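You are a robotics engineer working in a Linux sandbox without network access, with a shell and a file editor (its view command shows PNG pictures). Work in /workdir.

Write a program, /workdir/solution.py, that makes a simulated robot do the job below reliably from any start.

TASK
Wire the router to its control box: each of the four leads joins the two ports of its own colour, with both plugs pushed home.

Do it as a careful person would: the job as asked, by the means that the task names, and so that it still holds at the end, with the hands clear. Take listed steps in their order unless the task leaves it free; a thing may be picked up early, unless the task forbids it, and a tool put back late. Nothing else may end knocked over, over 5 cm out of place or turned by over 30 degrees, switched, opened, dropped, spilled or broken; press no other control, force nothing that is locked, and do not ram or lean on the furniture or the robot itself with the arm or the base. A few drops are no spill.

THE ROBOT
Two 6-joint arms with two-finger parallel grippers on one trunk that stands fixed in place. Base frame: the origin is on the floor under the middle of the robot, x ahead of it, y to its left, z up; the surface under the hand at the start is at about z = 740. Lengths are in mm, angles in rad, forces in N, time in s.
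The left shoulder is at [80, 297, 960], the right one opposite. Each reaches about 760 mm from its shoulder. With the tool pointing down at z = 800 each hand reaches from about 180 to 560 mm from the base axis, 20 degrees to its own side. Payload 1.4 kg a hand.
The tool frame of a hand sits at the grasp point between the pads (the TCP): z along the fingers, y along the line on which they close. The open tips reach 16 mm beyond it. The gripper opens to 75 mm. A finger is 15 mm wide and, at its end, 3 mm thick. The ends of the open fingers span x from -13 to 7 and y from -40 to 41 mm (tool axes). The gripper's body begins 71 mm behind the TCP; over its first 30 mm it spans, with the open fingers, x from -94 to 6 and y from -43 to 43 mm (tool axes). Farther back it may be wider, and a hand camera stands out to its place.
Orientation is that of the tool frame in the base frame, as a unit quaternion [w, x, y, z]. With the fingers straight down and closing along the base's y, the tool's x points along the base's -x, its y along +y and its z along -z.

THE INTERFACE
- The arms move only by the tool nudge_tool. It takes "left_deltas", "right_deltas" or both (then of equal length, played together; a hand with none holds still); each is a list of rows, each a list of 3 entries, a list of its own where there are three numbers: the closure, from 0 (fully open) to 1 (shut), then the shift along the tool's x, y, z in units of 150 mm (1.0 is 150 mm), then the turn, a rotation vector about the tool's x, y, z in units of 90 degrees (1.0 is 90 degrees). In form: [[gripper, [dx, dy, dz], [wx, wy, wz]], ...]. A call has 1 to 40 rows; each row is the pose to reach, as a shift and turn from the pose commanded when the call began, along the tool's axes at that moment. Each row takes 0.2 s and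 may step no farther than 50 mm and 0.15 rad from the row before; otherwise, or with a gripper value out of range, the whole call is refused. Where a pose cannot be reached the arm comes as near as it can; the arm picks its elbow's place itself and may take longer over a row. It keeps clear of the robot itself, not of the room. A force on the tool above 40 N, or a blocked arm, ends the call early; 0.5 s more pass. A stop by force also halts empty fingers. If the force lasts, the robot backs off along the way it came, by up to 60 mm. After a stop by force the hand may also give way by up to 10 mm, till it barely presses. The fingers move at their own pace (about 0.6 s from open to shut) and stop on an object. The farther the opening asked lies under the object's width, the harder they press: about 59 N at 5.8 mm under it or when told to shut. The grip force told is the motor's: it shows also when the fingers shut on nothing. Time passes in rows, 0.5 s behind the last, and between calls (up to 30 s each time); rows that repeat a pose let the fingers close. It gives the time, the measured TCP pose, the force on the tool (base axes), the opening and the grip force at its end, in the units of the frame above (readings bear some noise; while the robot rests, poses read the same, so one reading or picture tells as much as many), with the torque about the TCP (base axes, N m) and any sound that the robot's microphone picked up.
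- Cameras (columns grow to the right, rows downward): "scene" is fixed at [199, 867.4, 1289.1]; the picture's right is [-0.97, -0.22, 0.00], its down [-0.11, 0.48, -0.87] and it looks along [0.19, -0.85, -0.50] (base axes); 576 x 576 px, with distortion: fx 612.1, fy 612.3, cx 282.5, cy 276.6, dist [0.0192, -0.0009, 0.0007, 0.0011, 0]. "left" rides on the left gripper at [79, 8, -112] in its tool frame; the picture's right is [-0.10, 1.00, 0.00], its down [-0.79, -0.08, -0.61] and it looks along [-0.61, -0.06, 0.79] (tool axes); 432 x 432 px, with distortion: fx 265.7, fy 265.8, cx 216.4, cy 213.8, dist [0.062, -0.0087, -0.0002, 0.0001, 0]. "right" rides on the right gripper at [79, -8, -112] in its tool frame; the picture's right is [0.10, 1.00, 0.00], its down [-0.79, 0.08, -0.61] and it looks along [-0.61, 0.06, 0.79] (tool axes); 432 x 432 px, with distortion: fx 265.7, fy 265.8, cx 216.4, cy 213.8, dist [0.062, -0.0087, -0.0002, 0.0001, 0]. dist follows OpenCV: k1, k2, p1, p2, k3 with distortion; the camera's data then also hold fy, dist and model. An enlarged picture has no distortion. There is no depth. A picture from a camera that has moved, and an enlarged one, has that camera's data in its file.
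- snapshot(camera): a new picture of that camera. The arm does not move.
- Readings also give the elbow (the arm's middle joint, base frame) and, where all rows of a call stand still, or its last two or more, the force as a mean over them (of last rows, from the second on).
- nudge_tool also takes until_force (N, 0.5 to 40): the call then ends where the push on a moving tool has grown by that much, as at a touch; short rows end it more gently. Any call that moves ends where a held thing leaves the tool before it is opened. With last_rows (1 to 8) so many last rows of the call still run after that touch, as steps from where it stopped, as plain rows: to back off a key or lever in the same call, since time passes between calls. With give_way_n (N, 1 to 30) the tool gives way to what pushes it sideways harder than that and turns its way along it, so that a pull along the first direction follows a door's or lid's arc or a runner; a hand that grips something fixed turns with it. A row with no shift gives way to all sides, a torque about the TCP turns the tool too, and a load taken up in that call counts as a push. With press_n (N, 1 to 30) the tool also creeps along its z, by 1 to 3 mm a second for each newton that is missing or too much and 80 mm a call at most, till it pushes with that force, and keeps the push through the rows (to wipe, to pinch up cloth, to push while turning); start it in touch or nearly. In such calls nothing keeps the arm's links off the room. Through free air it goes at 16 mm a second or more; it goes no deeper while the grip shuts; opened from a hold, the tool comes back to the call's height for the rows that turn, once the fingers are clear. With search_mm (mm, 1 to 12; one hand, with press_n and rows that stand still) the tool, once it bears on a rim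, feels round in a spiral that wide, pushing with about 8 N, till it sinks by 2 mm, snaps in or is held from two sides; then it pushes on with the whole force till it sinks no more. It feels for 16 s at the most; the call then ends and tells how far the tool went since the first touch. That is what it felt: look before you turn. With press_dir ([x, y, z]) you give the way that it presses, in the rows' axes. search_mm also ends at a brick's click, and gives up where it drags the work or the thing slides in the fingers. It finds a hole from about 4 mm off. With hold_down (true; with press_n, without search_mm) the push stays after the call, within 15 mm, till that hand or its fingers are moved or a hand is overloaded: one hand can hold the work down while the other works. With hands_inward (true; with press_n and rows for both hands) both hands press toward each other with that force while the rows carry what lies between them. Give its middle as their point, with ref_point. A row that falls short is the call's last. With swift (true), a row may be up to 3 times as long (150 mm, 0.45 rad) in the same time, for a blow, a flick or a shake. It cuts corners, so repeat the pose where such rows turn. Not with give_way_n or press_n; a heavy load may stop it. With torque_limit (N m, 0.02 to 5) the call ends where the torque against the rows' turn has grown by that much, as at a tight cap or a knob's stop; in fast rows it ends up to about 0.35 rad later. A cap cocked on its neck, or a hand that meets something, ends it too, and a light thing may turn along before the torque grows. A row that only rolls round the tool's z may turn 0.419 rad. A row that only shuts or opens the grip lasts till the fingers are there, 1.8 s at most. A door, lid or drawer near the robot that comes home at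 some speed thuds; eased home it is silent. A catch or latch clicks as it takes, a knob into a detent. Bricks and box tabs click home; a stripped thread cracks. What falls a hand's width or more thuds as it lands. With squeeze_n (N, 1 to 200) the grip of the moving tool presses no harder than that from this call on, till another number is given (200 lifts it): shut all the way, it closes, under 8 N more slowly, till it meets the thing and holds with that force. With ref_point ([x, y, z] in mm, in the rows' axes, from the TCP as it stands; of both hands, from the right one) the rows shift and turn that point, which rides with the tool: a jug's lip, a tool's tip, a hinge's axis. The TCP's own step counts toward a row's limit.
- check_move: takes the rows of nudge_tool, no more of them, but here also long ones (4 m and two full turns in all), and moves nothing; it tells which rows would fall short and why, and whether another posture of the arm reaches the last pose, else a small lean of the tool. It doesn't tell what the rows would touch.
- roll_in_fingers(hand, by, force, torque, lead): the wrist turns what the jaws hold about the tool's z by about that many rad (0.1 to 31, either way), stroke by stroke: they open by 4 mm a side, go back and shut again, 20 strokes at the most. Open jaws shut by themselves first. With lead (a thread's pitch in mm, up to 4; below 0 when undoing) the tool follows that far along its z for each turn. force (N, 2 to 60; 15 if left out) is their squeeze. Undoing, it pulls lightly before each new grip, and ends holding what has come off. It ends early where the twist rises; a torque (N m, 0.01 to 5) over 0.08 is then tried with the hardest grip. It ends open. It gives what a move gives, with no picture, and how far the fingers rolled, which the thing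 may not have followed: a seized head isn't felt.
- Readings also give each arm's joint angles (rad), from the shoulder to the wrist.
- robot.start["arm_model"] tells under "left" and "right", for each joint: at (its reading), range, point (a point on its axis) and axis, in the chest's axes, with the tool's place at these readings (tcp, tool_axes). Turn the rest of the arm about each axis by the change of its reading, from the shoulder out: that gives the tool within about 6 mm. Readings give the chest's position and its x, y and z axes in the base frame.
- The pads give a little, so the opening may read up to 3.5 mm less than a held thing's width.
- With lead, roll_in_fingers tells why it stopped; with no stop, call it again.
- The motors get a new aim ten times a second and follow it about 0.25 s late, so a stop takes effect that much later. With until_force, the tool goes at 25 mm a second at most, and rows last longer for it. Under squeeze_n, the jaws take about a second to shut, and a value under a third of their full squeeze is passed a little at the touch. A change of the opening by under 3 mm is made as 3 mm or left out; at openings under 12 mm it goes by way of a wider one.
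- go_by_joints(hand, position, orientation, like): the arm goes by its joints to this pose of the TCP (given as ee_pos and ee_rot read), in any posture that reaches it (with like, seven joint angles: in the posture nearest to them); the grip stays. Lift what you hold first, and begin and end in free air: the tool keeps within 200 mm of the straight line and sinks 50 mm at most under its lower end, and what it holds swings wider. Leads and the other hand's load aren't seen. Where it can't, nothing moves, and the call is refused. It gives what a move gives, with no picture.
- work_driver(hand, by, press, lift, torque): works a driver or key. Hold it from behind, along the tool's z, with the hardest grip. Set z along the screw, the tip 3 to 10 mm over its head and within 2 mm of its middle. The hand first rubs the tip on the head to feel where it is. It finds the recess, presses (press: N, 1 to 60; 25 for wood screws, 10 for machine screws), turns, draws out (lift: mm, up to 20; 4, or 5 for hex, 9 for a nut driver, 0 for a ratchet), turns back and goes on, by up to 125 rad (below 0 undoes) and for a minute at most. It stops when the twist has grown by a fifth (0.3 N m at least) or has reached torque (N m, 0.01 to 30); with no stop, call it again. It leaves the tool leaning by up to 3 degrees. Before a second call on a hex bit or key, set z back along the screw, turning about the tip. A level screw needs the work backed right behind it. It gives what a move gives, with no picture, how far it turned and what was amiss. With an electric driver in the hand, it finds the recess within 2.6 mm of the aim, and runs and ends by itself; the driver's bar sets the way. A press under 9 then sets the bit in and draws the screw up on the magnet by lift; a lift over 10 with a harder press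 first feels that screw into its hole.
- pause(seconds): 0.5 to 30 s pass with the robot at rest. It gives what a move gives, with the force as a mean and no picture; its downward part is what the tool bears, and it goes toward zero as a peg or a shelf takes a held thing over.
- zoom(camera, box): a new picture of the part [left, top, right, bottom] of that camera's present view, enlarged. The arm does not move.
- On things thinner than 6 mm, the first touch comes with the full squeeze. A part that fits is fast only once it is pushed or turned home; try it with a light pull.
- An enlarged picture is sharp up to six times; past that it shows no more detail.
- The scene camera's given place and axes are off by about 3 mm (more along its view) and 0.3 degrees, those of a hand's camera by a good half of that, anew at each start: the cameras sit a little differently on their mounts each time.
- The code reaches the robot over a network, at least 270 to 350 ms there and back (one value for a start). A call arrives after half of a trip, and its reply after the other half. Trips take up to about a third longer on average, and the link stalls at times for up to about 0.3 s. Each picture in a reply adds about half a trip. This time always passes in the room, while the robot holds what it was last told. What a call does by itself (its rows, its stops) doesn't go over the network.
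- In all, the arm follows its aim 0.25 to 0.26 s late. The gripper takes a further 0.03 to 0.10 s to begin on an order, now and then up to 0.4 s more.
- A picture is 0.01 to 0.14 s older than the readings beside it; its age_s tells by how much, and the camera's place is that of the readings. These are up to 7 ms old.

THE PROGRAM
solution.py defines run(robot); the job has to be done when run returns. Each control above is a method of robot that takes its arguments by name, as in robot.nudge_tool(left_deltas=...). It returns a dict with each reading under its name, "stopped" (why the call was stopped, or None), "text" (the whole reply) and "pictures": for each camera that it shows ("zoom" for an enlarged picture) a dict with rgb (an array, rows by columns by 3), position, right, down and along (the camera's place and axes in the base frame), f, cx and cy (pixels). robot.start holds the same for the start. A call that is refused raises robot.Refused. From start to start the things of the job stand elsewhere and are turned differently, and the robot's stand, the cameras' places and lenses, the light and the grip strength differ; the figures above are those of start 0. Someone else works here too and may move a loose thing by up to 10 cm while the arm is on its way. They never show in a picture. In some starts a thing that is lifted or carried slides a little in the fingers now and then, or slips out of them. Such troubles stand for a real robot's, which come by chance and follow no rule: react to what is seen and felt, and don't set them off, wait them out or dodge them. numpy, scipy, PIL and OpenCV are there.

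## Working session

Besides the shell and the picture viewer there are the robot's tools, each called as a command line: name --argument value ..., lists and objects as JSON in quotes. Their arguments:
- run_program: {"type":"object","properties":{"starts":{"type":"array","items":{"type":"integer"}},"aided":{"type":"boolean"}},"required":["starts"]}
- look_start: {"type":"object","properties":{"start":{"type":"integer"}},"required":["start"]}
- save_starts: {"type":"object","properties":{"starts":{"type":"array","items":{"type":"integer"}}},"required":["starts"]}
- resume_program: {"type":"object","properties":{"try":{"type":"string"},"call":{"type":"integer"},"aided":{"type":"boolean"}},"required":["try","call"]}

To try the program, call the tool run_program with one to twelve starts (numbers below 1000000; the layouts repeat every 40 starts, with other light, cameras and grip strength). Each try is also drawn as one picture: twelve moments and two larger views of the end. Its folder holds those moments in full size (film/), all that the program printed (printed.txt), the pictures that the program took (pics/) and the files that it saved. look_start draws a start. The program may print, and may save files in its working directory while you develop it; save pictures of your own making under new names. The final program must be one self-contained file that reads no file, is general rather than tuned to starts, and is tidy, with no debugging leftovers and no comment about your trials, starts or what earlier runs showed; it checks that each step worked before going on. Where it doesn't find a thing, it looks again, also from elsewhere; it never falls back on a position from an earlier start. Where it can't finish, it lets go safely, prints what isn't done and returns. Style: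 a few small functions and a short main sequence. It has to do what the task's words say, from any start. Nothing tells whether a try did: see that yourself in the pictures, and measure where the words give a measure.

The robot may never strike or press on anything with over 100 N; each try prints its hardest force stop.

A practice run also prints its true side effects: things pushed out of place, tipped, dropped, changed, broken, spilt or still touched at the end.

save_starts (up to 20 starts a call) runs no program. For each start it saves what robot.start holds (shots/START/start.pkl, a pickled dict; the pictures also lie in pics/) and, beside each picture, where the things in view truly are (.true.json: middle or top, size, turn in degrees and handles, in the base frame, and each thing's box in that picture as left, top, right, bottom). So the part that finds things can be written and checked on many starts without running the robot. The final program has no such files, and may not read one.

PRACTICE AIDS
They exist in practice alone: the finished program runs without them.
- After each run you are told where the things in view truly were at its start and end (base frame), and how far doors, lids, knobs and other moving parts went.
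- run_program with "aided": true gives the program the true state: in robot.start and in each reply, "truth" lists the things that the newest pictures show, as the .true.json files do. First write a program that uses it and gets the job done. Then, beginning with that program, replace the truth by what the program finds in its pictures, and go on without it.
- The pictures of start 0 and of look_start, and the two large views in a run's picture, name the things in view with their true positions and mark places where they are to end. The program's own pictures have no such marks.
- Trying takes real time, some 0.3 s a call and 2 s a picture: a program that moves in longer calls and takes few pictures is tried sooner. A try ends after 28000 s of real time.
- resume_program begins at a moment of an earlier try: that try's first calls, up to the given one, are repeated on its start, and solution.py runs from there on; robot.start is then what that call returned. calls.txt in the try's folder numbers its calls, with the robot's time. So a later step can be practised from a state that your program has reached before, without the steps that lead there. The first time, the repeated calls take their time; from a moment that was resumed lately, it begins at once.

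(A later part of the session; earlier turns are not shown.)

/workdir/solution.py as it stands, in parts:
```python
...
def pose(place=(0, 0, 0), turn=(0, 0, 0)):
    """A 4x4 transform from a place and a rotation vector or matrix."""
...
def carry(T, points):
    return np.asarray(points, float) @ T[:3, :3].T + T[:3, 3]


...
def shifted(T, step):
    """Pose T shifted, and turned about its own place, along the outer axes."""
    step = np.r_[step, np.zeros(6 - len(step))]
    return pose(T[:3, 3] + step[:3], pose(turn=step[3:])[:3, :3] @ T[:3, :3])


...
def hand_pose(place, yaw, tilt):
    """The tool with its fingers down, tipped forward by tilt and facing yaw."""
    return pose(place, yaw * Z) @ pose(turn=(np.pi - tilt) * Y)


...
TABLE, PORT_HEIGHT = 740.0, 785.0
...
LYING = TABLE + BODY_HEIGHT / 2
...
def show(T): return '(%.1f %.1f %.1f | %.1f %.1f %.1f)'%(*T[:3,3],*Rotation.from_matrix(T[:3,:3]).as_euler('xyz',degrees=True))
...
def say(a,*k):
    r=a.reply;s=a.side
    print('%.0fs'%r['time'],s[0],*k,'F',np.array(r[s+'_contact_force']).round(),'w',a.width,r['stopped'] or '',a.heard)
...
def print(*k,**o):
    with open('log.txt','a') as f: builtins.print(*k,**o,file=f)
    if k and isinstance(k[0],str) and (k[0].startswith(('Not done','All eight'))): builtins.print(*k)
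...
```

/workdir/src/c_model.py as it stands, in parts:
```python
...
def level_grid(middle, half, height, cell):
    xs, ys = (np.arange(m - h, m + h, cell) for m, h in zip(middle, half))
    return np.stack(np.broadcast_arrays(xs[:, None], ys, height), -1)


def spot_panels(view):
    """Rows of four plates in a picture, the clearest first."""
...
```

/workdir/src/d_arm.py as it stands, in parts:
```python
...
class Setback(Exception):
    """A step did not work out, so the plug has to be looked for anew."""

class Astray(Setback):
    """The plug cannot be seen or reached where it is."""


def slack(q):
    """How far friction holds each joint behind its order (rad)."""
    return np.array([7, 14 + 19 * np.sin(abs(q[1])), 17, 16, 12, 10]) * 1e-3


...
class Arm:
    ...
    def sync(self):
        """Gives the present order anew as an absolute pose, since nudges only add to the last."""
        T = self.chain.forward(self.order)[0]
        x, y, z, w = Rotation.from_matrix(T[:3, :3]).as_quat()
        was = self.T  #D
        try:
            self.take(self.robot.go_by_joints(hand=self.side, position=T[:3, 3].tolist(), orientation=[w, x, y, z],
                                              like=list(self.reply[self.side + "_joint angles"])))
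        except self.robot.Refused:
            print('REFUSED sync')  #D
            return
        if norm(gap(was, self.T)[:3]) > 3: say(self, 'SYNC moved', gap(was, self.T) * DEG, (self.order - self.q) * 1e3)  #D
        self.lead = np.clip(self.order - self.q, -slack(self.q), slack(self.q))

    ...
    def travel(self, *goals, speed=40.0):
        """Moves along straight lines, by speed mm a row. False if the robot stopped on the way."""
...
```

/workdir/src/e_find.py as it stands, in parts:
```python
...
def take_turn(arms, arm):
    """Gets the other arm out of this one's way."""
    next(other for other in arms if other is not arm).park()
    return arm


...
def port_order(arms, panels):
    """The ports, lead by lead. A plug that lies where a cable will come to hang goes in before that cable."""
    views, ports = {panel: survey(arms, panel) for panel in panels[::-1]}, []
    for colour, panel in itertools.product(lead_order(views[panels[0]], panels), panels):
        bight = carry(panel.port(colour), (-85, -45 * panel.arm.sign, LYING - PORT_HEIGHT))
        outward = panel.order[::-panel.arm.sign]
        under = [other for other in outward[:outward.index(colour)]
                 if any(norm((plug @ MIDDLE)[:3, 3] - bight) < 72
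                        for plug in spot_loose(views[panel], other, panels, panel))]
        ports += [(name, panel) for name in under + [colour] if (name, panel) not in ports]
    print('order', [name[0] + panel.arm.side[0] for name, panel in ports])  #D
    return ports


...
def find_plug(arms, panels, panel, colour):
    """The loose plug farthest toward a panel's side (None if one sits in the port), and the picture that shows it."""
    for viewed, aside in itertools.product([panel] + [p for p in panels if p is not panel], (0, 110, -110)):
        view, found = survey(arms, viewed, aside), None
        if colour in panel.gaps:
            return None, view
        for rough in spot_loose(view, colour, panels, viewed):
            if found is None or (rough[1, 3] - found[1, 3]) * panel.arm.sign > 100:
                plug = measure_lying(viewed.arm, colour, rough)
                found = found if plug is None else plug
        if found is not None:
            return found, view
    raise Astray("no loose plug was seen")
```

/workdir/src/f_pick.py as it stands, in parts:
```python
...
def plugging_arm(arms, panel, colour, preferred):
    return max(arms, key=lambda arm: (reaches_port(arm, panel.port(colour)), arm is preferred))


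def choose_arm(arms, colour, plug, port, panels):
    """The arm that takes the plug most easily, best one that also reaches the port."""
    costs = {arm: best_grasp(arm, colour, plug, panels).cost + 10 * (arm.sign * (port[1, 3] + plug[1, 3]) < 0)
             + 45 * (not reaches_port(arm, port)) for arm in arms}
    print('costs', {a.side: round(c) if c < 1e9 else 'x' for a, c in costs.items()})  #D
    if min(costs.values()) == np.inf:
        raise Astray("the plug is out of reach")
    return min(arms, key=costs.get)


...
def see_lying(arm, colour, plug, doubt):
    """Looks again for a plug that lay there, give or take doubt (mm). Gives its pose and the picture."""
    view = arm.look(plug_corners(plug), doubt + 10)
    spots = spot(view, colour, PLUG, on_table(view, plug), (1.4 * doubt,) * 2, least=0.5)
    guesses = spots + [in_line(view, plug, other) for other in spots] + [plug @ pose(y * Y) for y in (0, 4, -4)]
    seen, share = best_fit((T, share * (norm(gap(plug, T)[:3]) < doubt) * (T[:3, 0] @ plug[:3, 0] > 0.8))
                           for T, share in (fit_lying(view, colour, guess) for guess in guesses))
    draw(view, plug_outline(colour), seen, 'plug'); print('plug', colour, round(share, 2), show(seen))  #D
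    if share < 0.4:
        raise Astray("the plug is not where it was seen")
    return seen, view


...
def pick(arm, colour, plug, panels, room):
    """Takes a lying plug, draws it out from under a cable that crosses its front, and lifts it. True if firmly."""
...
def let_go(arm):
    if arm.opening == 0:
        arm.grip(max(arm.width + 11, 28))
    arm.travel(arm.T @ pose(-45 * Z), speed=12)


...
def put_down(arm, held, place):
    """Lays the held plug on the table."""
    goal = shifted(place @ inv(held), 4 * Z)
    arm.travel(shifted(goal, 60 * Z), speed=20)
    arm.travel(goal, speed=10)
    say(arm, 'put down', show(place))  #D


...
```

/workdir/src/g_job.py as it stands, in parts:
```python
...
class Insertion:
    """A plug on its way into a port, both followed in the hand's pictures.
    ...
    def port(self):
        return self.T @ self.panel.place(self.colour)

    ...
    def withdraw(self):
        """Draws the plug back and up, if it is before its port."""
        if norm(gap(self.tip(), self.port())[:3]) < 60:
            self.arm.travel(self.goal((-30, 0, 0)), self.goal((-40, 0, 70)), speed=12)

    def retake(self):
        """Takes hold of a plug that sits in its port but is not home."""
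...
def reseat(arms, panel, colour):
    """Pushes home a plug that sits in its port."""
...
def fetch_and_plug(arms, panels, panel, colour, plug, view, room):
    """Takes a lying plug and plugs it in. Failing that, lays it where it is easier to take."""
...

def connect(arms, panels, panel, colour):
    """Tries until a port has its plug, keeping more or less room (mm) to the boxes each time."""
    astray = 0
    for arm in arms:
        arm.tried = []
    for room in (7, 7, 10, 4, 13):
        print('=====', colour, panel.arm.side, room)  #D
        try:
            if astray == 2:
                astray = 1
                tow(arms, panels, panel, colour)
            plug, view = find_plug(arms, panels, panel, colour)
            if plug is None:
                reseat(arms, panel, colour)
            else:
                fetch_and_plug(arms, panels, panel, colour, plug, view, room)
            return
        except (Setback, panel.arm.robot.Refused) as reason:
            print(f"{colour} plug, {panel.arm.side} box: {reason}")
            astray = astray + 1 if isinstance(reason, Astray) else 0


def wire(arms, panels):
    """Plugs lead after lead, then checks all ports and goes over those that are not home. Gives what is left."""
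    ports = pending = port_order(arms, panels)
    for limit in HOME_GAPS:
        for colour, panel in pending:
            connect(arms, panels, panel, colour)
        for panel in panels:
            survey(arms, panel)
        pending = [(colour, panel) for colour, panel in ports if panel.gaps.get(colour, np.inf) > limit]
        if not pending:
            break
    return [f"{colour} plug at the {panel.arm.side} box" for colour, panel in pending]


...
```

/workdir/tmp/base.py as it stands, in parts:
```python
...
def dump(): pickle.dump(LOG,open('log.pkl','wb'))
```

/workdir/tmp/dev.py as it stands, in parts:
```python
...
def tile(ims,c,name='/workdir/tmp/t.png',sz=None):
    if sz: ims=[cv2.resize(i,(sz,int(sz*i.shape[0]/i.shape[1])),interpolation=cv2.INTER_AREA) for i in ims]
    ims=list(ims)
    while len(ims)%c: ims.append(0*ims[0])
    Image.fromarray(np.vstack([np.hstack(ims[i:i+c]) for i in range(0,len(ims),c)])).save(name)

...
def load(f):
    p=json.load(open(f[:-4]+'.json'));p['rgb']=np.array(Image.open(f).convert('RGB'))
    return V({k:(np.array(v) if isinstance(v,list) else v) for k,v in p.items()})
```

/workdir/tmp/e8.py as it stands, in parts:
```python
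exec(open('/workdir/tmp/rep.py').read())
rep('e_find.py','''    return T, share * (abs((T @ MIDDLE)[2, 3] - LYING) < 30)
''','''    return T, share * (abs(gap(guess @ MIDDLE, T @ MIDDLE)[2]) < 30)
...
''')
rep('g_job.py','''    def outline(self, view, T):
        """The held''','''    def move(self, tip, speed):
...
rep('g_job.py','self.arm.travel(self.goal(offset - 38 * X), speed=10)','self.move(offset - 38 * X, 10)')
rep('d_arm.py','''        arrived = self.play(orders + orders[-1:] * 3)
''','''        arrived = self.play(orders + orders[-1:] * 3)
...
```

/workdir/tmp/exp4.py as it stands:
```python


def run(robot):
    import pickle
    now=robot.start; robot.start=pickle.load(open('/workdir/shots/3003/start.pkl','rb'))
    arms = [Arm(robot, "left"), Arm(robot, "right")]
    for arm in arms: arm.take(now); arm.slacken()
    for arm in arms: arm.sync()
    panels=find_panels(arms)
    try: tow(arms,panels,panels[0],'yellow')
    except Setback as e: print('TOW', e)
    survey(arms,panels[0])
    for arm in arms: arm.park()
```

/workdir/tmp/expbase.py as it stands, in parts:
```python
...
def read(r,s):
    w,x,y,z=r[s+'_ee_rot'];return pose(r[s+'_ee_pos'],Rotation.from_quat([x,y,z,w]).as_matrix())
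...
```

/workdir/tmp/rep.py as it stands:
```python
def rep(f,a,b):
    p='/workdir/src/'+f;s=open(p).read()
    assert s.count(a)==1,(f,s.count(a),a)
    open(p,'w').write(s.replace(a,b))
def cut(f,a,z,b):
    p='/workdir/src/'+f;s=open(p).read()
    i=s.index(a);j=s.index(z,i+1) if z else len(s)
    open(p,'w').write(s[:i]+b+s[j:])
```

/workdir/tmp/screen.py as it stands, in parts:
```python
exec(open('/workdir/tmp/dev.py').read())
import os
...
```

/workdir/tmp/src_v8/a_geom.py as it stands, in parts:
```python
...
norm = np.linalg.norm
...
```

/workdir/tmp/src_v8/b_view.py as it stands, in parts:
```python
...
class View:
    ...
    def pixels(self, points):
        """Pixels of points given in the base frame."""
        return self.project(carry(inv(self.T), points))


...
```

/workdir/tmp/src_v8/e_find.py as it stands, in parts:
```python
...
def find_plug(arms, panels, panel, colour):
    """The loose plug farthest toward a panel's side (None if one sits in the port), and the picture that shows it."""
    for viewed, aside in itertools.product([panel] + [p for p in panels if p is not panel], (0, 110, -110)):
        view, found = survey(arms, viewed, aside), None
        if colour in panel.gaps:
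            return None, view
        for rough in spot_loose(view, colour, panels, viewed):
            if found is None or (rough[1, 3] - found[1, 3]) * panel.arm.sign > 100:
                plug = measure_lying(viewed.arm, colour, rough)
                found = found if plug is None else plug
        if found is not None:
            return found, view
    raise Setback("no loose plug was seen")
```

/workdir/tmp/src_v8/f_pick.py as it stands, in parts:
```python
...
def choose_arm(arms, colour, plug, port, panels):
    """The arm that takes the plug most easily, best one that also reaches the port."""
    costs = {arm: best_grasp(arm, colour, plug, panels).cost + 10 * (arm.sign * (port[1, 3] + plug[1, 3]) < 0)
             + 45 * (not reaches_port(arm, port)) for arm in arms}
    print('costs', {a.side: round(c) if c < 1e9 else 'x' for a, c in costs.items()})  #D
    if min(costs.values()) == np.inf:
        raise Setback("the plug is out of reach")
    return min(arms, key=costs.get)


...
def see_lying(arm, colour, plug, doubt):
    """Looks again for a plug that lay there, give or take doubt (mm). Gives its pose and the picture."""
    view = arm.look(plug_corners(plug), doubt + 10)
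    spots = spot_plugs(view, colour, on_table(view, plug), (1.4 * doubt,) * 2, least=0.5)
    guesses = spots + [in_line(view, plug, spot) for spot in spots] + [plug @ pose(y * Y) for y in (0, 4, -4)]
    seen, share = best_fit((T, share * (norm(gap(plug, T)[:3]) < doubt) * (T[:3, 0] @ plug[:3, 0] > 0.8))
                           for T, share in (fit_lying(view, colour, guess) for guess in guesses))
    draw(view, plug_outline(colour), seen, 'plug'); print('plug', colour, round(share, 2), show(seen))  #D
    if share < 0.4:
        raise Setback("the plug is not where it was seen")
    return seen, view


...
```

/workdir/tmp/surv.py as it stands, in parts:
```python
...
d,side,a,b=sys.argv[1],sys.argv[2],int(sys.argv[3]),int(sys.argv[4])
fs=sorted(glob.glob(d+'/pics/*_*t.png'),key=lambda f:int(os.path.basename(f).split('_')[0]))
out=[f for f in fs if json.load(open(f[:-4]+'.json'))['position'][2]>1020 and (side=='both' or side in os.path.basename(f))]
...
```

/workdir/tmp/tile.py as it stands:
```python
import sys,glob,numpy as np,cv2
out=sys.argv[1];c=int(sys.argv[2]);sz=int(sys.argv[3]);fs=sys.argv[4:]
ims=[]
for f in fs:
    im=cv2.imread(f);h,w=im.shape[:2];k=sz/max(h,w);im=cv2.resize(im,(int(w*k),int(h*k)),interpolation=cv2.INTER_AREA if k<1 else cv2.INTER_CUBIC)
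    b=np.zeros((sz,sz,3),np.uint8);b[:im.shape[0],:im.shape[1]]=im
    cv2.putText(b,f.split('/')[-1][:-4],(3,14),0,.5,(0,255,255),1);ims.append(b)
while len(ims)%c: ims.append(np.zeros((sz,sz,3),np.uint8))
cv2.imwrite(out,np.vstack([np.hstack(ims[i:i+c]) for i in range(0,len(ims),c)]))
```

View /workdir/tmp/t.png

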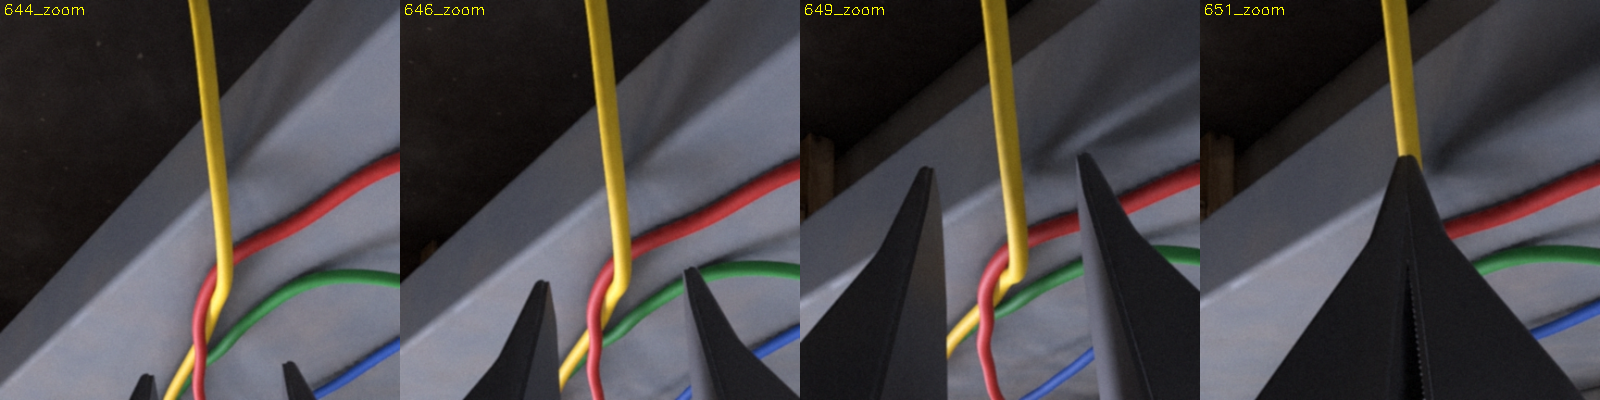

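```bash
cd /workdir && cp -r src tmp/src_tow && cp tmp/src_v8/* src/ && cat > tmp/e.py <<'EOF'
exec(open('/workdir/tmp/rep.py').read())
rep('d_arm.py','''

def slack(q):''','''

class Astray(Setback):
    """The plug cannot be seen or reached where it is."""


def slack(q):''')
rep('e_find.py','raise Setback("no loose plug was seen")','raise Astray("no loose plug was seen")')
s=open('/workdir/src/f_pick.py').read()
s=s.replace('raise Setback("the plug is out of reach")','raise Astray("the plug is out of reach")').replace('raise Setback("the plug is not where it was seen")','raise Astray("the plug is not where it was seen")')
open('/workdir/src/f_pick.py','w').write(s)
cut('g_job.py','def connect','def wire','''def haul(arms, panels, panel, colour):
    """Lifts a lead high by its plug at this panel, so that its other plug comes back from beyond the table's edge."""
    plug, side = find_plug(arms, panels, panel, colour)[0], panel.arm.sign
    arm = take_turn(arms, plugging_arm(arms, panel, colour, panel.arm))
    insertion = Insertion(arm, panel, colour)
    try:
        if plug is None:
            insertion.retake()
            insertion.withdraw()
        else:
            pick(arm, colour, plug, panels, 7)
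        say(arm, 'taken'); arm.robot.snapshot(camera='scene')  #D
        arm.travel(shifted(arm.T, 100 * Z), hand_pose(carry(panel.T, (-50, 280 * side, 300)), 0.5 * side, 1), speed=12)
        say(arm, 'hauled', show(arm.T)); arm.robot.snapshot(camera='scene')  #D
        put_down(arm, insertion.held, panel.T @ pose((-140, 150 * side, LYING - PORT_HEIGHT), 1.2 * side * Z))
        arm.robot.snapshot(camera='scene')  #D
    finally:
        let_go(arm)


def connect(arms, panels, panel, colour):
    """Tries until a port has its plug, keeping more or less room (mm) to the boxes each time."""
    astray = 0
    for arm in arms:
        arm.tried = []
    for room in (7, 7, 10, 4, 13):
        print('=====', colour, panel.arm.side, room)  #D
        try:
            if astray == 2:
                astray = 0
                haul(arms, panels, next(other for other in panels if other is not panel), colour)
            plug, view = find_plug(arms, panels, panel, colour)
            if plug is None:
                reseat(arms, panel, colour)
            else:
                fetch_and_plug(arms, panels, panel, colour, plug, view, room)
            return
        except (Setback, panel.arm.robot.Refused) as reason:
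            print(f"{colour} plug, {panel.arm.side} box: {reason}")
            astray = astray + 1 if isinstance(reason, Astray) else 0


''')
EOF
python3 tmp/e.py; sed -i 's/try: tow(arms,panels,panels\[0\]/try: haul(arms,panels,panels[1]/' tmp/exp4.py; sh mk.sh && cat tmp/exp4.py >> solution.py && python3 -c "import ast;ast.parse(open('solution.py').read())"
```

```text
(no output)
```

resume_program --try "035_start3003" --call 552

```text
start 3003: the program ran to its end; ended at 1090 s after 56 calls; force stops 0; side effects: none; picture: runs/040_start3003/film.png
truly, at the start (base frame, mm): yellow lead middle [371.0, 83.0, 744.0]; yellow plug middle [319.0, 334.0, 748.0], turned 18.0 degrees; yellow plug middle [372.0, -173.0, 748.0], turned -179.0 degrees; red lead middle [377.0, 242.0, 744.0]; red plug middle [365.0, 501.0, 748.0], turned -1.0 degrees; red plug middle [445.0, 0.0, 751.0], turned -146.0 degrees; green lead middle [442.0, 191.0, 743.0]; green plug middle [451.0, 453.0, 748.0], turned -2.0 degrees; green plug middle [435.0, -71.0, 748.0], turned 178.0 degrees; blue lead middle [517.0, 130.0, 743.0]; blue plug middle [505.0, 391.0, 748.0], turned 3.0 degrees; blue plug middle [531.0, -131.0, 748.0], turned -177.0 degrees; side slat middle [460.0, -356.0, 763.0], turned 0.0 degrees; side slat middle [460.0, -318.0, 763.0], turned 0.0 degrees; side slat middle [460.0, -280.0, 763.0], turned 0.0 degrees; handle bar middle [362.0, -540.0, 749.0], turned -90.0 degrees
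truly, at the end (base frame, mm): yellow lead middle [291.0, 117.0, 563.0]; yellow plug middle [373.0, 137.0, 749.0], turned 109.0 degrees; yellow plug middle [285.0, 134.0, 317.0], turned -44.0 degrees; red lead middle [403.0, 180.0, 766.0]; red plug middle [523.0, 326.0, 785.0], turned -89.0 degrees; red plug middle [523.0, 99.0, 785.0], turned -90.0 degrees; green lead middle [404.0, 145.0, 759.0]; green plug middle [525.0, 281.0, 785.0], turned -90.0 degrees; green plug middle [525.0, 7.0, 785.0], turned -90.0 degrees; blue lead middle [429.0, 234.0, 758.0]; blue plug middle [524.0, 419.0, 785.0], turned -90.0 degrees; blue plug middle [524.0, 53.0, 785.0], turned -90.0 degrees; handle bar middle [362.0, -540.0, 749.0], turned -90.0 degrees; side slat middle [460.0, -356.0, 763.0], turned 0.0 degrees; side slat middle [460.0, -318.0, 763.0], turned 0.0 degrees; side slat middle [460.0, -280.0, 763.0], turned 0.0 degrees
```

```bash
cd /workdir; grep -v "^cable\|panel " runs/040_start3003/log.txt; P=runs/040_start3003/pics; python3 tmp/tile.py tmp/t.png 2 576 $(ls $P/*scene.png | tail -3) $(ls $P/*left.png | tail -1) | tail -1
```

```text
1035s r SYNC moved [ 1.1  1.8  2.2  0.2 -0.3  0.1] [ -0.5  22.1 -23.6 -13.1 -10.1  -9.5] F [-7. -6. -1.] w 74.9  
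[5] [6] [7] [8] held 0.68 (-1.3 -1.3 0.6 | 0.1 -0.9 0.6)
1055s r taken F [-0. -0. -4.] w 14.8  pop
1063s r hauled (483.1 -241.0 1076.7 | 179.5 56.1 152.2) F [5. 6. 4.] w 14.8  
1071s r put down (392.8 -117.8 748.0 | 0.0 0.0 -68.8) F [ 0. -1.  3.] w 14.8  
```

View /workdir/tmp/t.png

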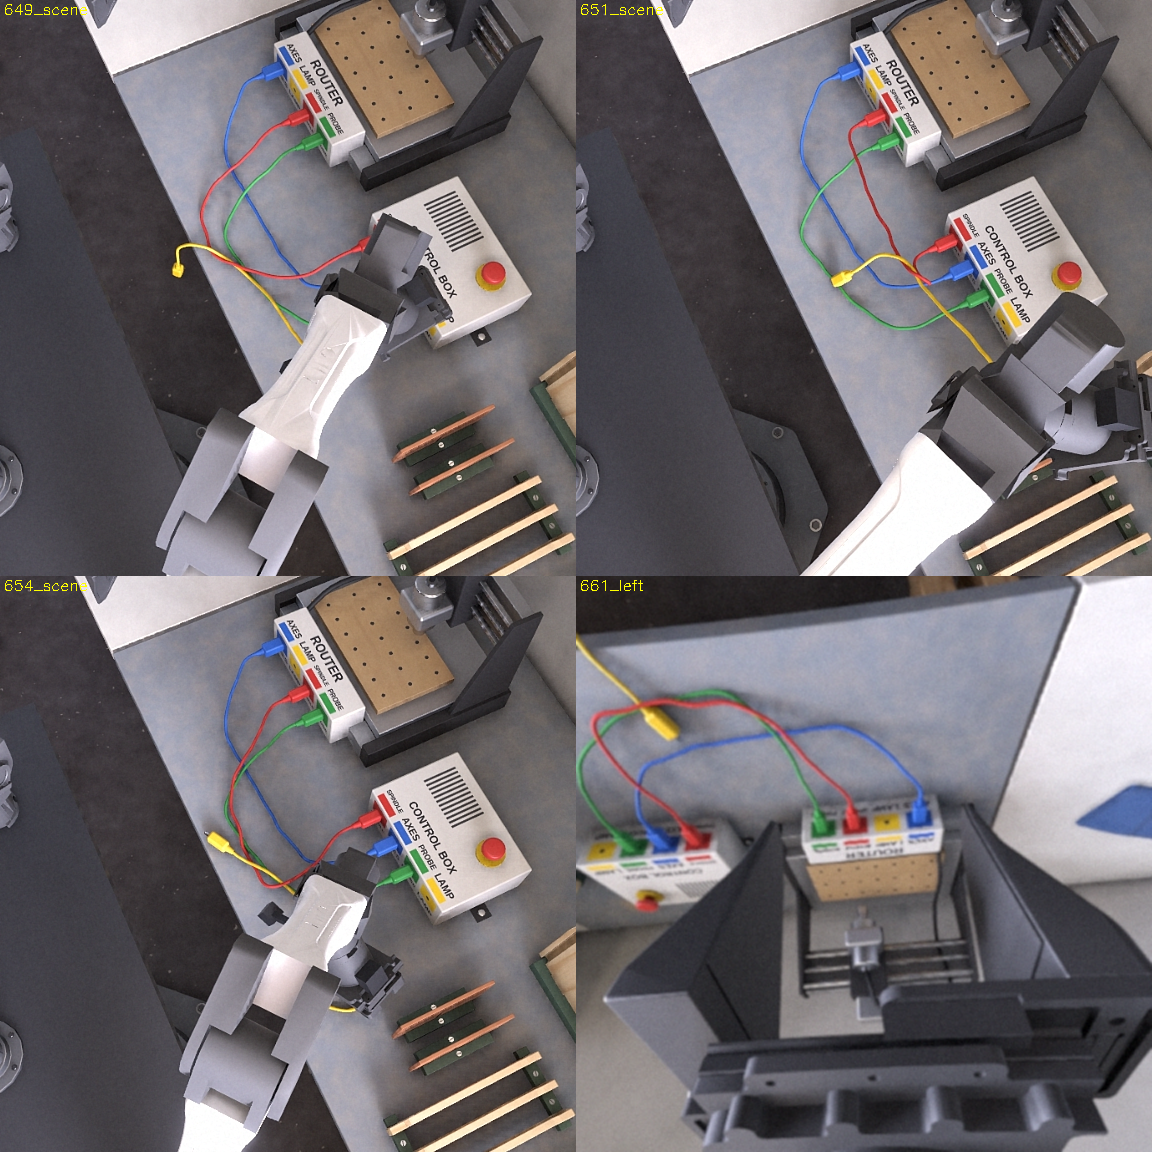

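```bash
cd /workdir && cp -r src tmp/src_haul && cp tmp/src_v8/* src/ && cat > tmp/x.py <<'EOF'
import json,glob,re
import numpy as np
out=[]
for n in range(40):
    pl={}
    for f in glob.glob('/workdir/shots/%d/pics/*.true.json'%n):
        for t in json.load(open(f))['things']:
            if t['name'].endswith('plug'): pl.setdefault(t['name'].split()[0],set()).add(tuple(t['centre'][:2]))
    logs=[f for f in sorted(glob.glob('/workdir/runs/0[123]*/log.txt')) if int(f.split('start')[1].split('/')[0])%40==n and 'order [' in open(f).read()]
    sj=json.load(open('/workdir/shots/%d/pics/000_scene.true.json'%n))
    if n==0: print({t['name'] for t in sj['things']},sj.keys())
    if not logs: print(n,'no log'); continue
    order=re.search(r'order (\[.*\])',open(logs[-1]).read()).group(1)
    out.append((n,pl,logs[-1],order))
    print(n,logs[-1].split('/')[3],order.replace("'",'').replace(',',''))
import pickle;pickle.dump(out,open('/workdir/tmp/lay.pkl','wb'))
EOF
python3 tmp/x.py
```

```text
{'blue lead', 'yellow lead', 'side slat', 'short divider', 'yellow plug', 'red plug', 'red lead', 'green plug', 'blue plug', 'green lead'} dict_keys(['time_s', 'things'])
0 035_start3000 [bl br gl gr rl rr yl yr]
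1 035_start3001 [bl br gl gr rl rr yl yr]
2 032_start2002 [bl br gl gr rl rr yl yr]
3 035_start3003 [bl br gl rr gr rl yl yr]
4 032_start2044 [bl br gl gr rl rr yl yr]
5 032_start1005 [gl yl bl br gr rl rr yr]
6 035_start3006 [gl bl br gr rl rr yl yr]
7 035_start3007 [gl bl br gr rl rr yl yr]
8 032_start2088 [bl br gl gr rl rr yl yr]
9 035_start3009 [gl bl br gr rl rr yl yr]
10 032_start2130 [gl bl br gr rl rr yl yr]
11 032_start1451 [bl br gl gr rl rr yl yr]
12 035_start3012 [gl bl br gr rl rr yl yr]
13 035_start3013 [gl bl br gr rl rr yl yr]
14 032_start2174 [bl br gl gr rl rr yl yr]
15 035_start3015 [bl br gl gr rl rr yl yr]
16 035_start3016 [gl bl br gr rl rr yl yr]
17 035_start3017 [bl br gl gr rl rr yl yr]
18 035_start3018 [bl br gl gr rl rr yl yr]
19 032_start2219 [bl br gl gr rl rr yl yr]
20 032_start2260 [bl br gl gr rl rr yl yr]
21 030_start21 [gl bl br gr rl rr yl yr]
22 030_start22 [gl bl br gr rl rr yl yr]
23 030_start23 [gl bl br gr rl rr yl yr]
24 no log
25 no log
26 032_start2306 [bl br gl gr rl rr yl yr]
27 030_start27 [gl bl br gr rl rr yl yr]
28 no log
29 032_start2349 [bl br gl gr rl rr yl yr]
30 no log
31 no log
32 no log
33 no log
34 030_start34 [gl rl bl br gr rr yl yr]
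35 032_start2395 [bl br gl gr rl rr yl yr]
36 no log
37 no log
38 030_start38 [gl bl br gr rl rr yl yr]
39 no log
```

```bash
cd /workdir && cat > tmp/x.py <<'EOF'
exec(open('/workdir/tmp/dev.py').read())
import os
res={}
for n in range(40):
    pl={}
    for f in glob.glob('/workdir/shots/%d/pics/*.true.json'%n):
        for t in json.load(open(f))['things']:
            if t['name'].endswith('plug'): pl.setdefault(t['name'].split()[0],set()).add(tuple(t['centre'][:2]))
    ds=[d for d in sorted(glob.glob('/workdir/runs/0[123]*_start*')) if int(d.split('start')[1])%40==n and int(d.split('/')[-1][:3])<36 and len(glob.glob(d+'/pics/*'))>200]
    d=ds[-1]
    fs=sorted(glob.glob(d+'/pics/*_*t.png'),key=lambda f:int(os.path.basename(f).split('_')[0]))
    fs=[f for f in fs if json.load(open(f[:-4]+'.json'))['position'][2]>1020][2:8]
    ps=[]
    for f in fs:
        for p in spot_panels(load(f))[:1]:
            if all(norm(p.T[:3,3]-q.T[:3,3])>150 for q in ps): ps.append(p)
        if len(ps)==2: break
    if len(ps)<2: print(n,'?');continue
    ps.sort(key=lambda p:-p.T[1,3])
    res[n]=(pl,[(p.T,p.order) for p in ps])
    face=np.mean([p.T[0,3] for p in ps])
    s=''
    for c in ('blue','green','red'):
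        a,b=(p.port(c)[1,3] for p in ps)
        dy=min(abs(y-(a+b)/2) for x,y in pl['yellow'])
        s+=' %s span %3d dy %3d |'%(c[0],a-b,dy)
    print('%2d'%n,round(face),s,'yellow span',round(ps[0].port('yellow')[1,3]-ps[1].port('yellow')[1,3]),'len',{c[0]:round(norm(np.subtract(*list(v)[:2]))) for c,v in pl.items()})
pickle.dump(res,open('/workdir/tmp/lay.pkl','wb'))
EOF
python3 tmp/x.py
```

```text
 0 563  b span 350 dy 125 | g span 258 dy 217 | r span 212 dy 148 | yellow span 396 len {'y': 519, 'r': 516, 'g': 524, 'b': 522}
 1 496  b span 355 dy 175 | g span 266 dy 253 | r span 219 dy 197 | yellow span 402 len {'y': 519, 'r': 519, 'g': 524, 'b': 523}
 2 504  b span 374 dy 251 | g span 282 dy 159 | r span 236 dy 228 | yellow span 421 len {'y': 517, 'r': 520, 'g': 523, 'b': 523}
 3 537  b span 362 dy 105 | g span 270 dy 197 | r span 224 dy 128 | yellow span 409 len {'y': 510, 'r': 507, 'g': 524, 'b': 523}
 4 566  b span 354 dy 204 | g span 261 dy 223 | r span 217 dy 227 | yellow span 398 len {'y': 519, 'r': 519, 'g': 524, 'b': 523}
 5 482  b span 366 dy 143 | g span 274 dy 235 | r span 228 dy 166 | yellow span 413 len {'y': 516, 'r': 513, 'g': 524, 'b': 523}
 6 507  b span 362 dy 258 | g span 270 dy 166 | r span 224 dy 235 | yellow span 408 len {'y': 519, 'r': 519, 'g': 524, 'b': 523}
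 7 478  b span 349 dy 145 | g span 260 dy 235 | r span 213 dy 167 | yellow span 397 len {'y': 519, 'r': 520, 'g': 524, 'b': 522}
 8 510  b span 332 dy 225 | g span 240 dy 202 | r span 194 dy 248 | yellow span 379 len {'y': 520, 'r': 520, 'g': 524, 'b': 523}
 9 528  b span 365 dy 240 | g span 273 dy 148 | r span 227 dy 217 | yellow span 412 len {'y': 519, 'r': 517, 'g': 519, 'b': 523}
10 534  b span 382 dy 140 | g span 290 dy 232 | r span 244 dy 163 | yellow span 429 len {'y': 519, 'r': 519, 'g': 524, 'b': 522}
11 518  b span 312 dy 162 | g span 220 dy 254 | r span 174 dy 185 | yellow span 359 len {'y': 519, 'r': 519, 'g': 524, 'b': 524}
12 492  b span 338 dy 225 | g span 246 dy 200 | r span 200 dy 248 | yellow span 385 len {'y': 519, 'r': 516, 'g': 522, 'b': 523}
13 475  b span 343 dy 141 | g span 251 dy 233 | r span 205 dy 164 | yellow span 389 len {'y': 510, 'r': 514, 'g': 524, 'b': 523}
14 570  b span 340 dy 246 | g span 247 dy 182 | r span 203 dy 250 | yellow span 384 len {'y': 520, 'r': 520, 'g': 523, 'b': 523}
15 521  b span 381 dy 207 | g span 289 dy 219 | r span 243 dy 230 | yellow span 428 len {'y': 519, 'r': 519, 'g': 522, 'b': 520}
16 497  b span 354 dy 161 | g span 262 dy 253 | r span 216 dy 184 | yellow span 401 len {'y': 519, 'r': 519, 'g': 525, 'b': 524}
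17 540  b span 362 dy 212 | g span 270 dy 214 | r span 224 dy 235 | yellow span 408 len {'y': 519, 'r': 520, 'g': 524, 'b': 523}
18 500  b span 371 dy 106 | g span 279 dy 198 | r span 233 dy 129 | yellow span 418 len {'y': 520, 'r': 519, 'g': 523, 'b': 522}
19 515  b span 343 dy 180 | g span 251 dy 246 | r span 205 dy 203 | yellow span 389 len {'y': 519, 'r': 520, 'g': 524, 'b': 523}
20 489  b span 317 dy 179 | g span 229 dy 249 | r span 181 dy 201 | yellow span 365 len {'y': 519, 'r': 519, 'g': 524, 'b': 523}
21 475  b span 357 dy 164 | g span 265 dy 256 | r span 219 dy 187 | yellow span 403 len {'y': 516, 'r': 514, 'g': 517, 'b': 518}
22 520  b span 363 dy 232 | g span 271 dy 194 | r span 225 dy 255 | yellow span 410 len {'y': 519, 'r': 520, 'g': 524, 'b': 522}
23 504  b span 331 dy 188 | g span 239 dy 236 | r span 193 dy 211 | yellow span 377 len {'y': 517, 'r': 517, 'g': 524, 'b': 523}
24 483  b span 372 dy 171 | g span 279 dy 255 | r span 235 dy 195 | yellow span 417 len {'y': 519, 'r': 520, 'g': 524, 'b': 522}
25 474  b span 408 dy 116 | g span 316 dy 208 | r span 270 dy 139 | yellow span 454 len {'y': 519, 'r': 514, 'g': 524, 'b': 522}
26 469  b span 399 dy 256 | g span 307 dy 171 | r span 261 dy 240 | yellow span 446 len {'y': 520, 'r': 519, 'g': 523, 'b': 523}
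27 498  b span 363 dy 186 | g span 271 dy 239 | r span 225 dy 209 | yellow span 410 len {'y': 519, 'r': 519, 'g': 524, 'b': 523}
28 550  b span 382 dy 256 | g span 290 dy 164 | r span 244 dy 233 | yellow span 429 len {'y': 519, 'r': 520, 'g': 524, 'b': 523}
29 504  b span 345 dy 211 | g span 253 dy 215 | r span 207 dy 234 | yellow span 392 len {'y': 519, 'r': 520, 'g': 524, 'b': 523}
30 504  b span 384 dy 100 | g span 292 dy 192 | r span 246 dy 123 | yellow span 431 len {'y': 521, 'r': 520, 'g': 524, 'b': 523}
31 487  b span 384 dy 207 | g span 292 dy 219 | r span 246 dy 230 | yellow span 431 len {'y': 519, 'r': 519, 'g': 524, 'b': 523}
32 481  b span 341 dy  98 | g span 249 dy 190 | r span 203 dy 121 | yellow span 388 len {'y': 519, 'r': 519, 'g': 524, 'b': 523}
33 497  b span 375 dy 172 | g span 283 dy 255 | r span 237 dy 195 | yellow span 422 len {'y': 520, 'r': 520, 'g': 524, 'b': 520}
34 597  b span 399 dy 158 | g span 306 dy 249 | r span 262 dy 181 | yellow span 443 len {'y': 509, 'r': 519, 'g': 524, 'b': 523}
35 515  b span 339 dy 230 | g span 247 dy 197 | r span 201 dy 253 | yellow span 385 len {'y': 520, 'r': 519, 'g': 524, 'b': 524}
36 511  b span 345 dy 254 | g span 253 dy 162 | r span 207 dy 231 | yellow span 392 len {'y': 520, 'r': 519, 'g': 525, 'b': 523}
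37 511  b span 349 dy  88 | g span 257 dy 180 | r span 211 dy 111 | yellow span 395 len {'y': 512, 'r': 516, 'g': 524, 'b': 522}
38 510  b span 340 dy 169 | g span 248 dy 257 | r span 202 dy 192 | yellow span 387 len {'y': 519, 'r': 519, 'g': 524, 'b': 523}
39 504  b span 333 dy 119 | g span 241 dy 211 | r span 195 dy 142 | yellow span 379 len {'y': 520, 'r': 520, 'g': 524, 'b': 523}
```

```bash
cd /workdir && cat > tmp/x.py <<'EOF'
exec(open('/workdir/tmp/dev.py').read())
import os
res=pickle.load(open('/workdir/tmp/lay.pkl','rb'))
ims=[]
for n in (0,3,18,25,30,32,37,39):
    ds=[d for d in sorted(glob.glob('/workdir/runs/0[123]*_start*')) if int(d.split('start')[1])%40==n and int(d.split('/')[-1][:3])<36 and len(glob.glob(d+'/pics/*'))>200]
    v=load('/workdir/shots/%d/pics/000_scene.png'%n)
    c=(res[n][1][0][0][:3,3]+res[n][1][1][0][:3,3])/2
    g=level_grid((c[0]-120,c[1]),(160,420),744,1.0)
    px=v.pixels(g).astype(np.float32)
    im=cv2.remap(v.rgb.astype(np.uint8),px[...,0],px[...,1],cv2.INTER_CUBIC)[::-1,::-1].copy()
    cv2.putText(im,str(n),(5,25),0,0.9,(255,255,0),2)
    ims.append(im[:320,:840])
    print(n,[d.split('/')[-1] for d in ds])
tile(ims,2)
EOF
python3 tmp/x.py
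```

```text
0 ['013_start0', '015_start0', '026_start0', '035_start3000']
3 ['015_start3', '017_start3', '030_start3', '035_start3003']
18 ['018_start18', '031_start1178', '035_start3018']
25 ['020_start25', '031_start1225']
30 ['026_start30']
32 ['026_start32', '031_start1272']
37 ['018_start37', '031_start1317']
39 ['027_start39']
```

View /workdir/tmp/t.png

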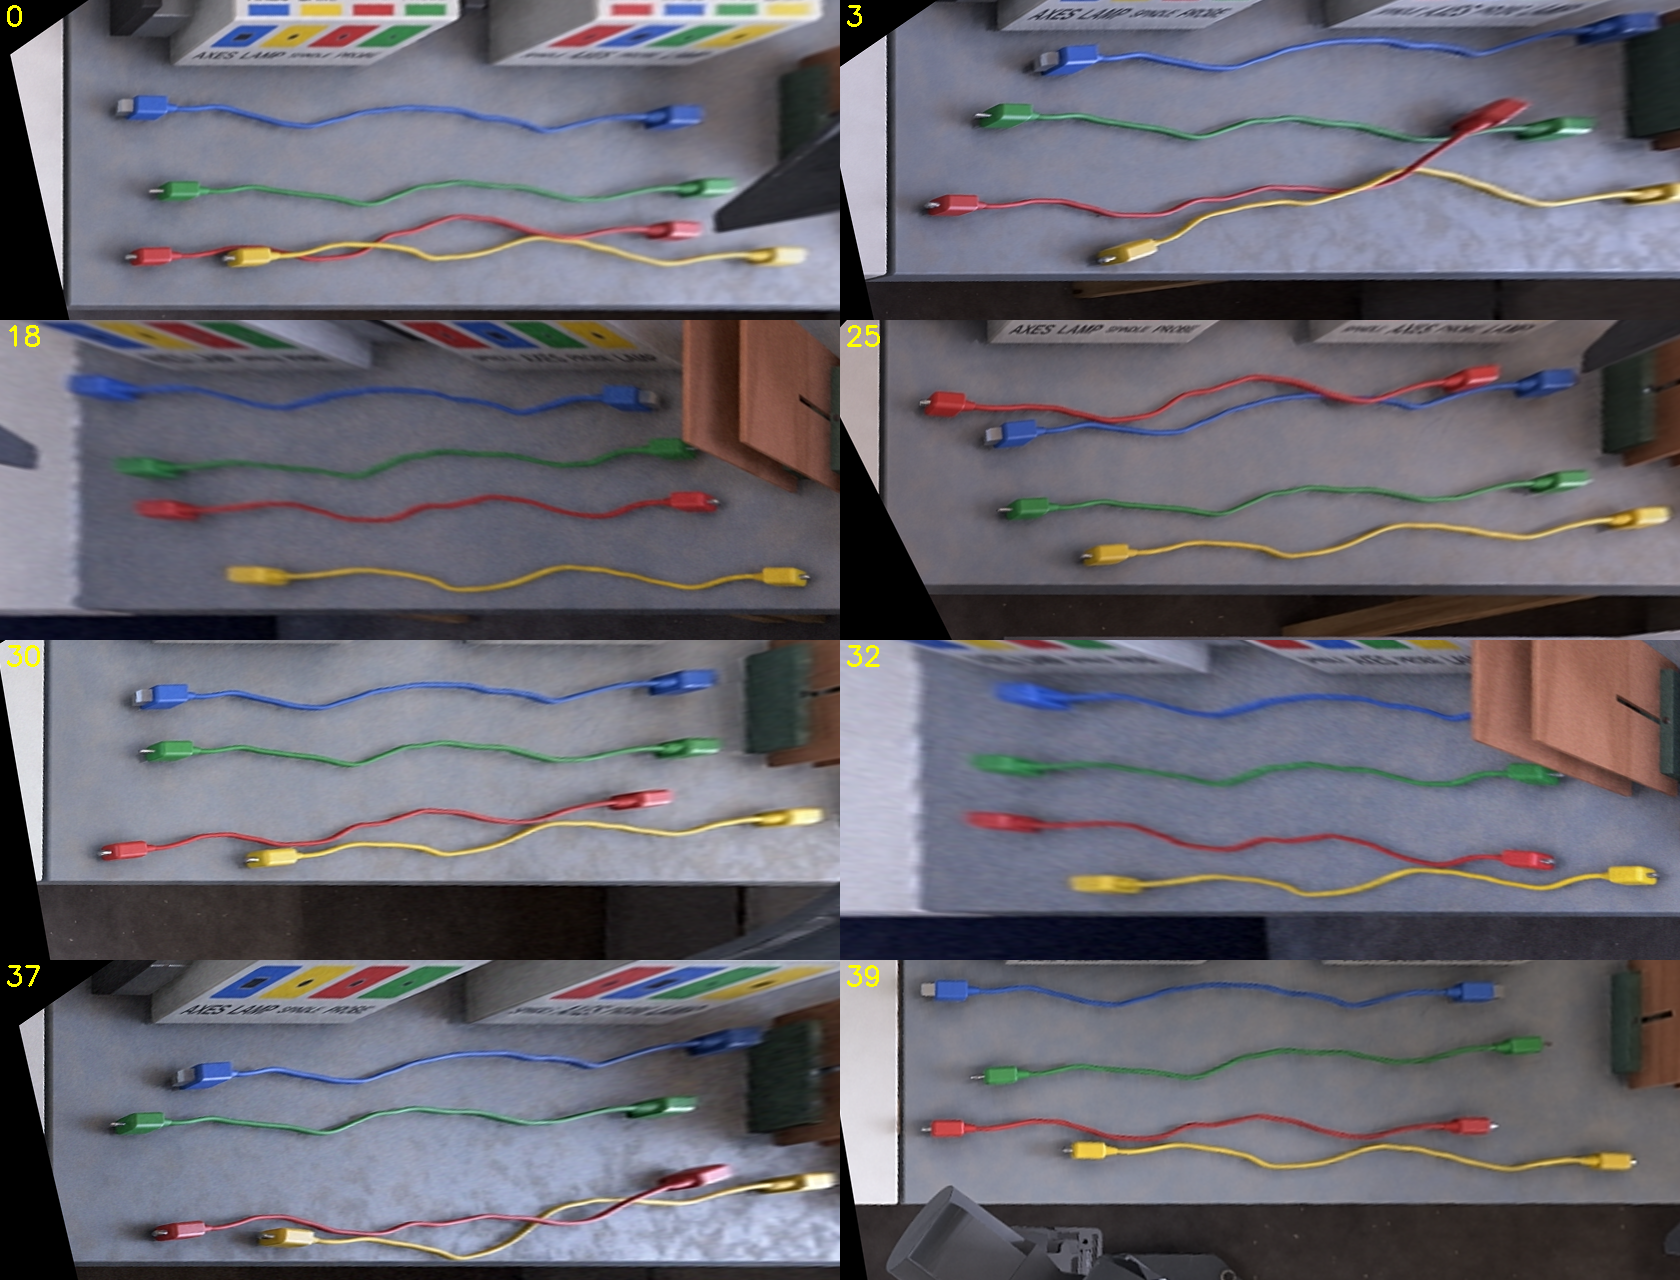

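```bash
cd /workdir && cat > tmp/e.py <<'EOF'
exec(open('/workdir/tmp/rep.py').read())
rep('e_find.py','''        ports += [(name, panel) for name in under + [colour] if (name, panel) not in ports]
''','''        ends = panels[:panels.index(panel) + 1]
        ports += [port for port in itertools.product(under + [colour], ends) if port not in ports]
''')
rep('e_find.py','''    """The ports, lead by lead. A plug that lies where a cable will come to hang goes in before that cable."""''',
'''    """The ports, lead by lead and left end first. A plug that lies where a cable will come to hang goes in before."""''')
EOF
python3 tmp/e.py; sh mk.sh && python3 -c "import ast;ast.parse(open('solution.py').read())"; awk 'length>120' solution.py | grep -v '#D' | head -5
```

```text
def show(T): return '(%.1f %.1f %.1f | %.1f %.1f %.1f)'%(*T[:3,3],*Rotation.from_matrix(T[:3,:3]).as_euler('xyz',degrees=True))
        for u,o in zip(uv,off): cv2.circle(im,tuple(np.round(u).clip(-9,999).astype(int)),1,(0,0,0) if np.isnan(o) else (255,255,255) if abs(o)<.8 else (255,0,255),-1)
```

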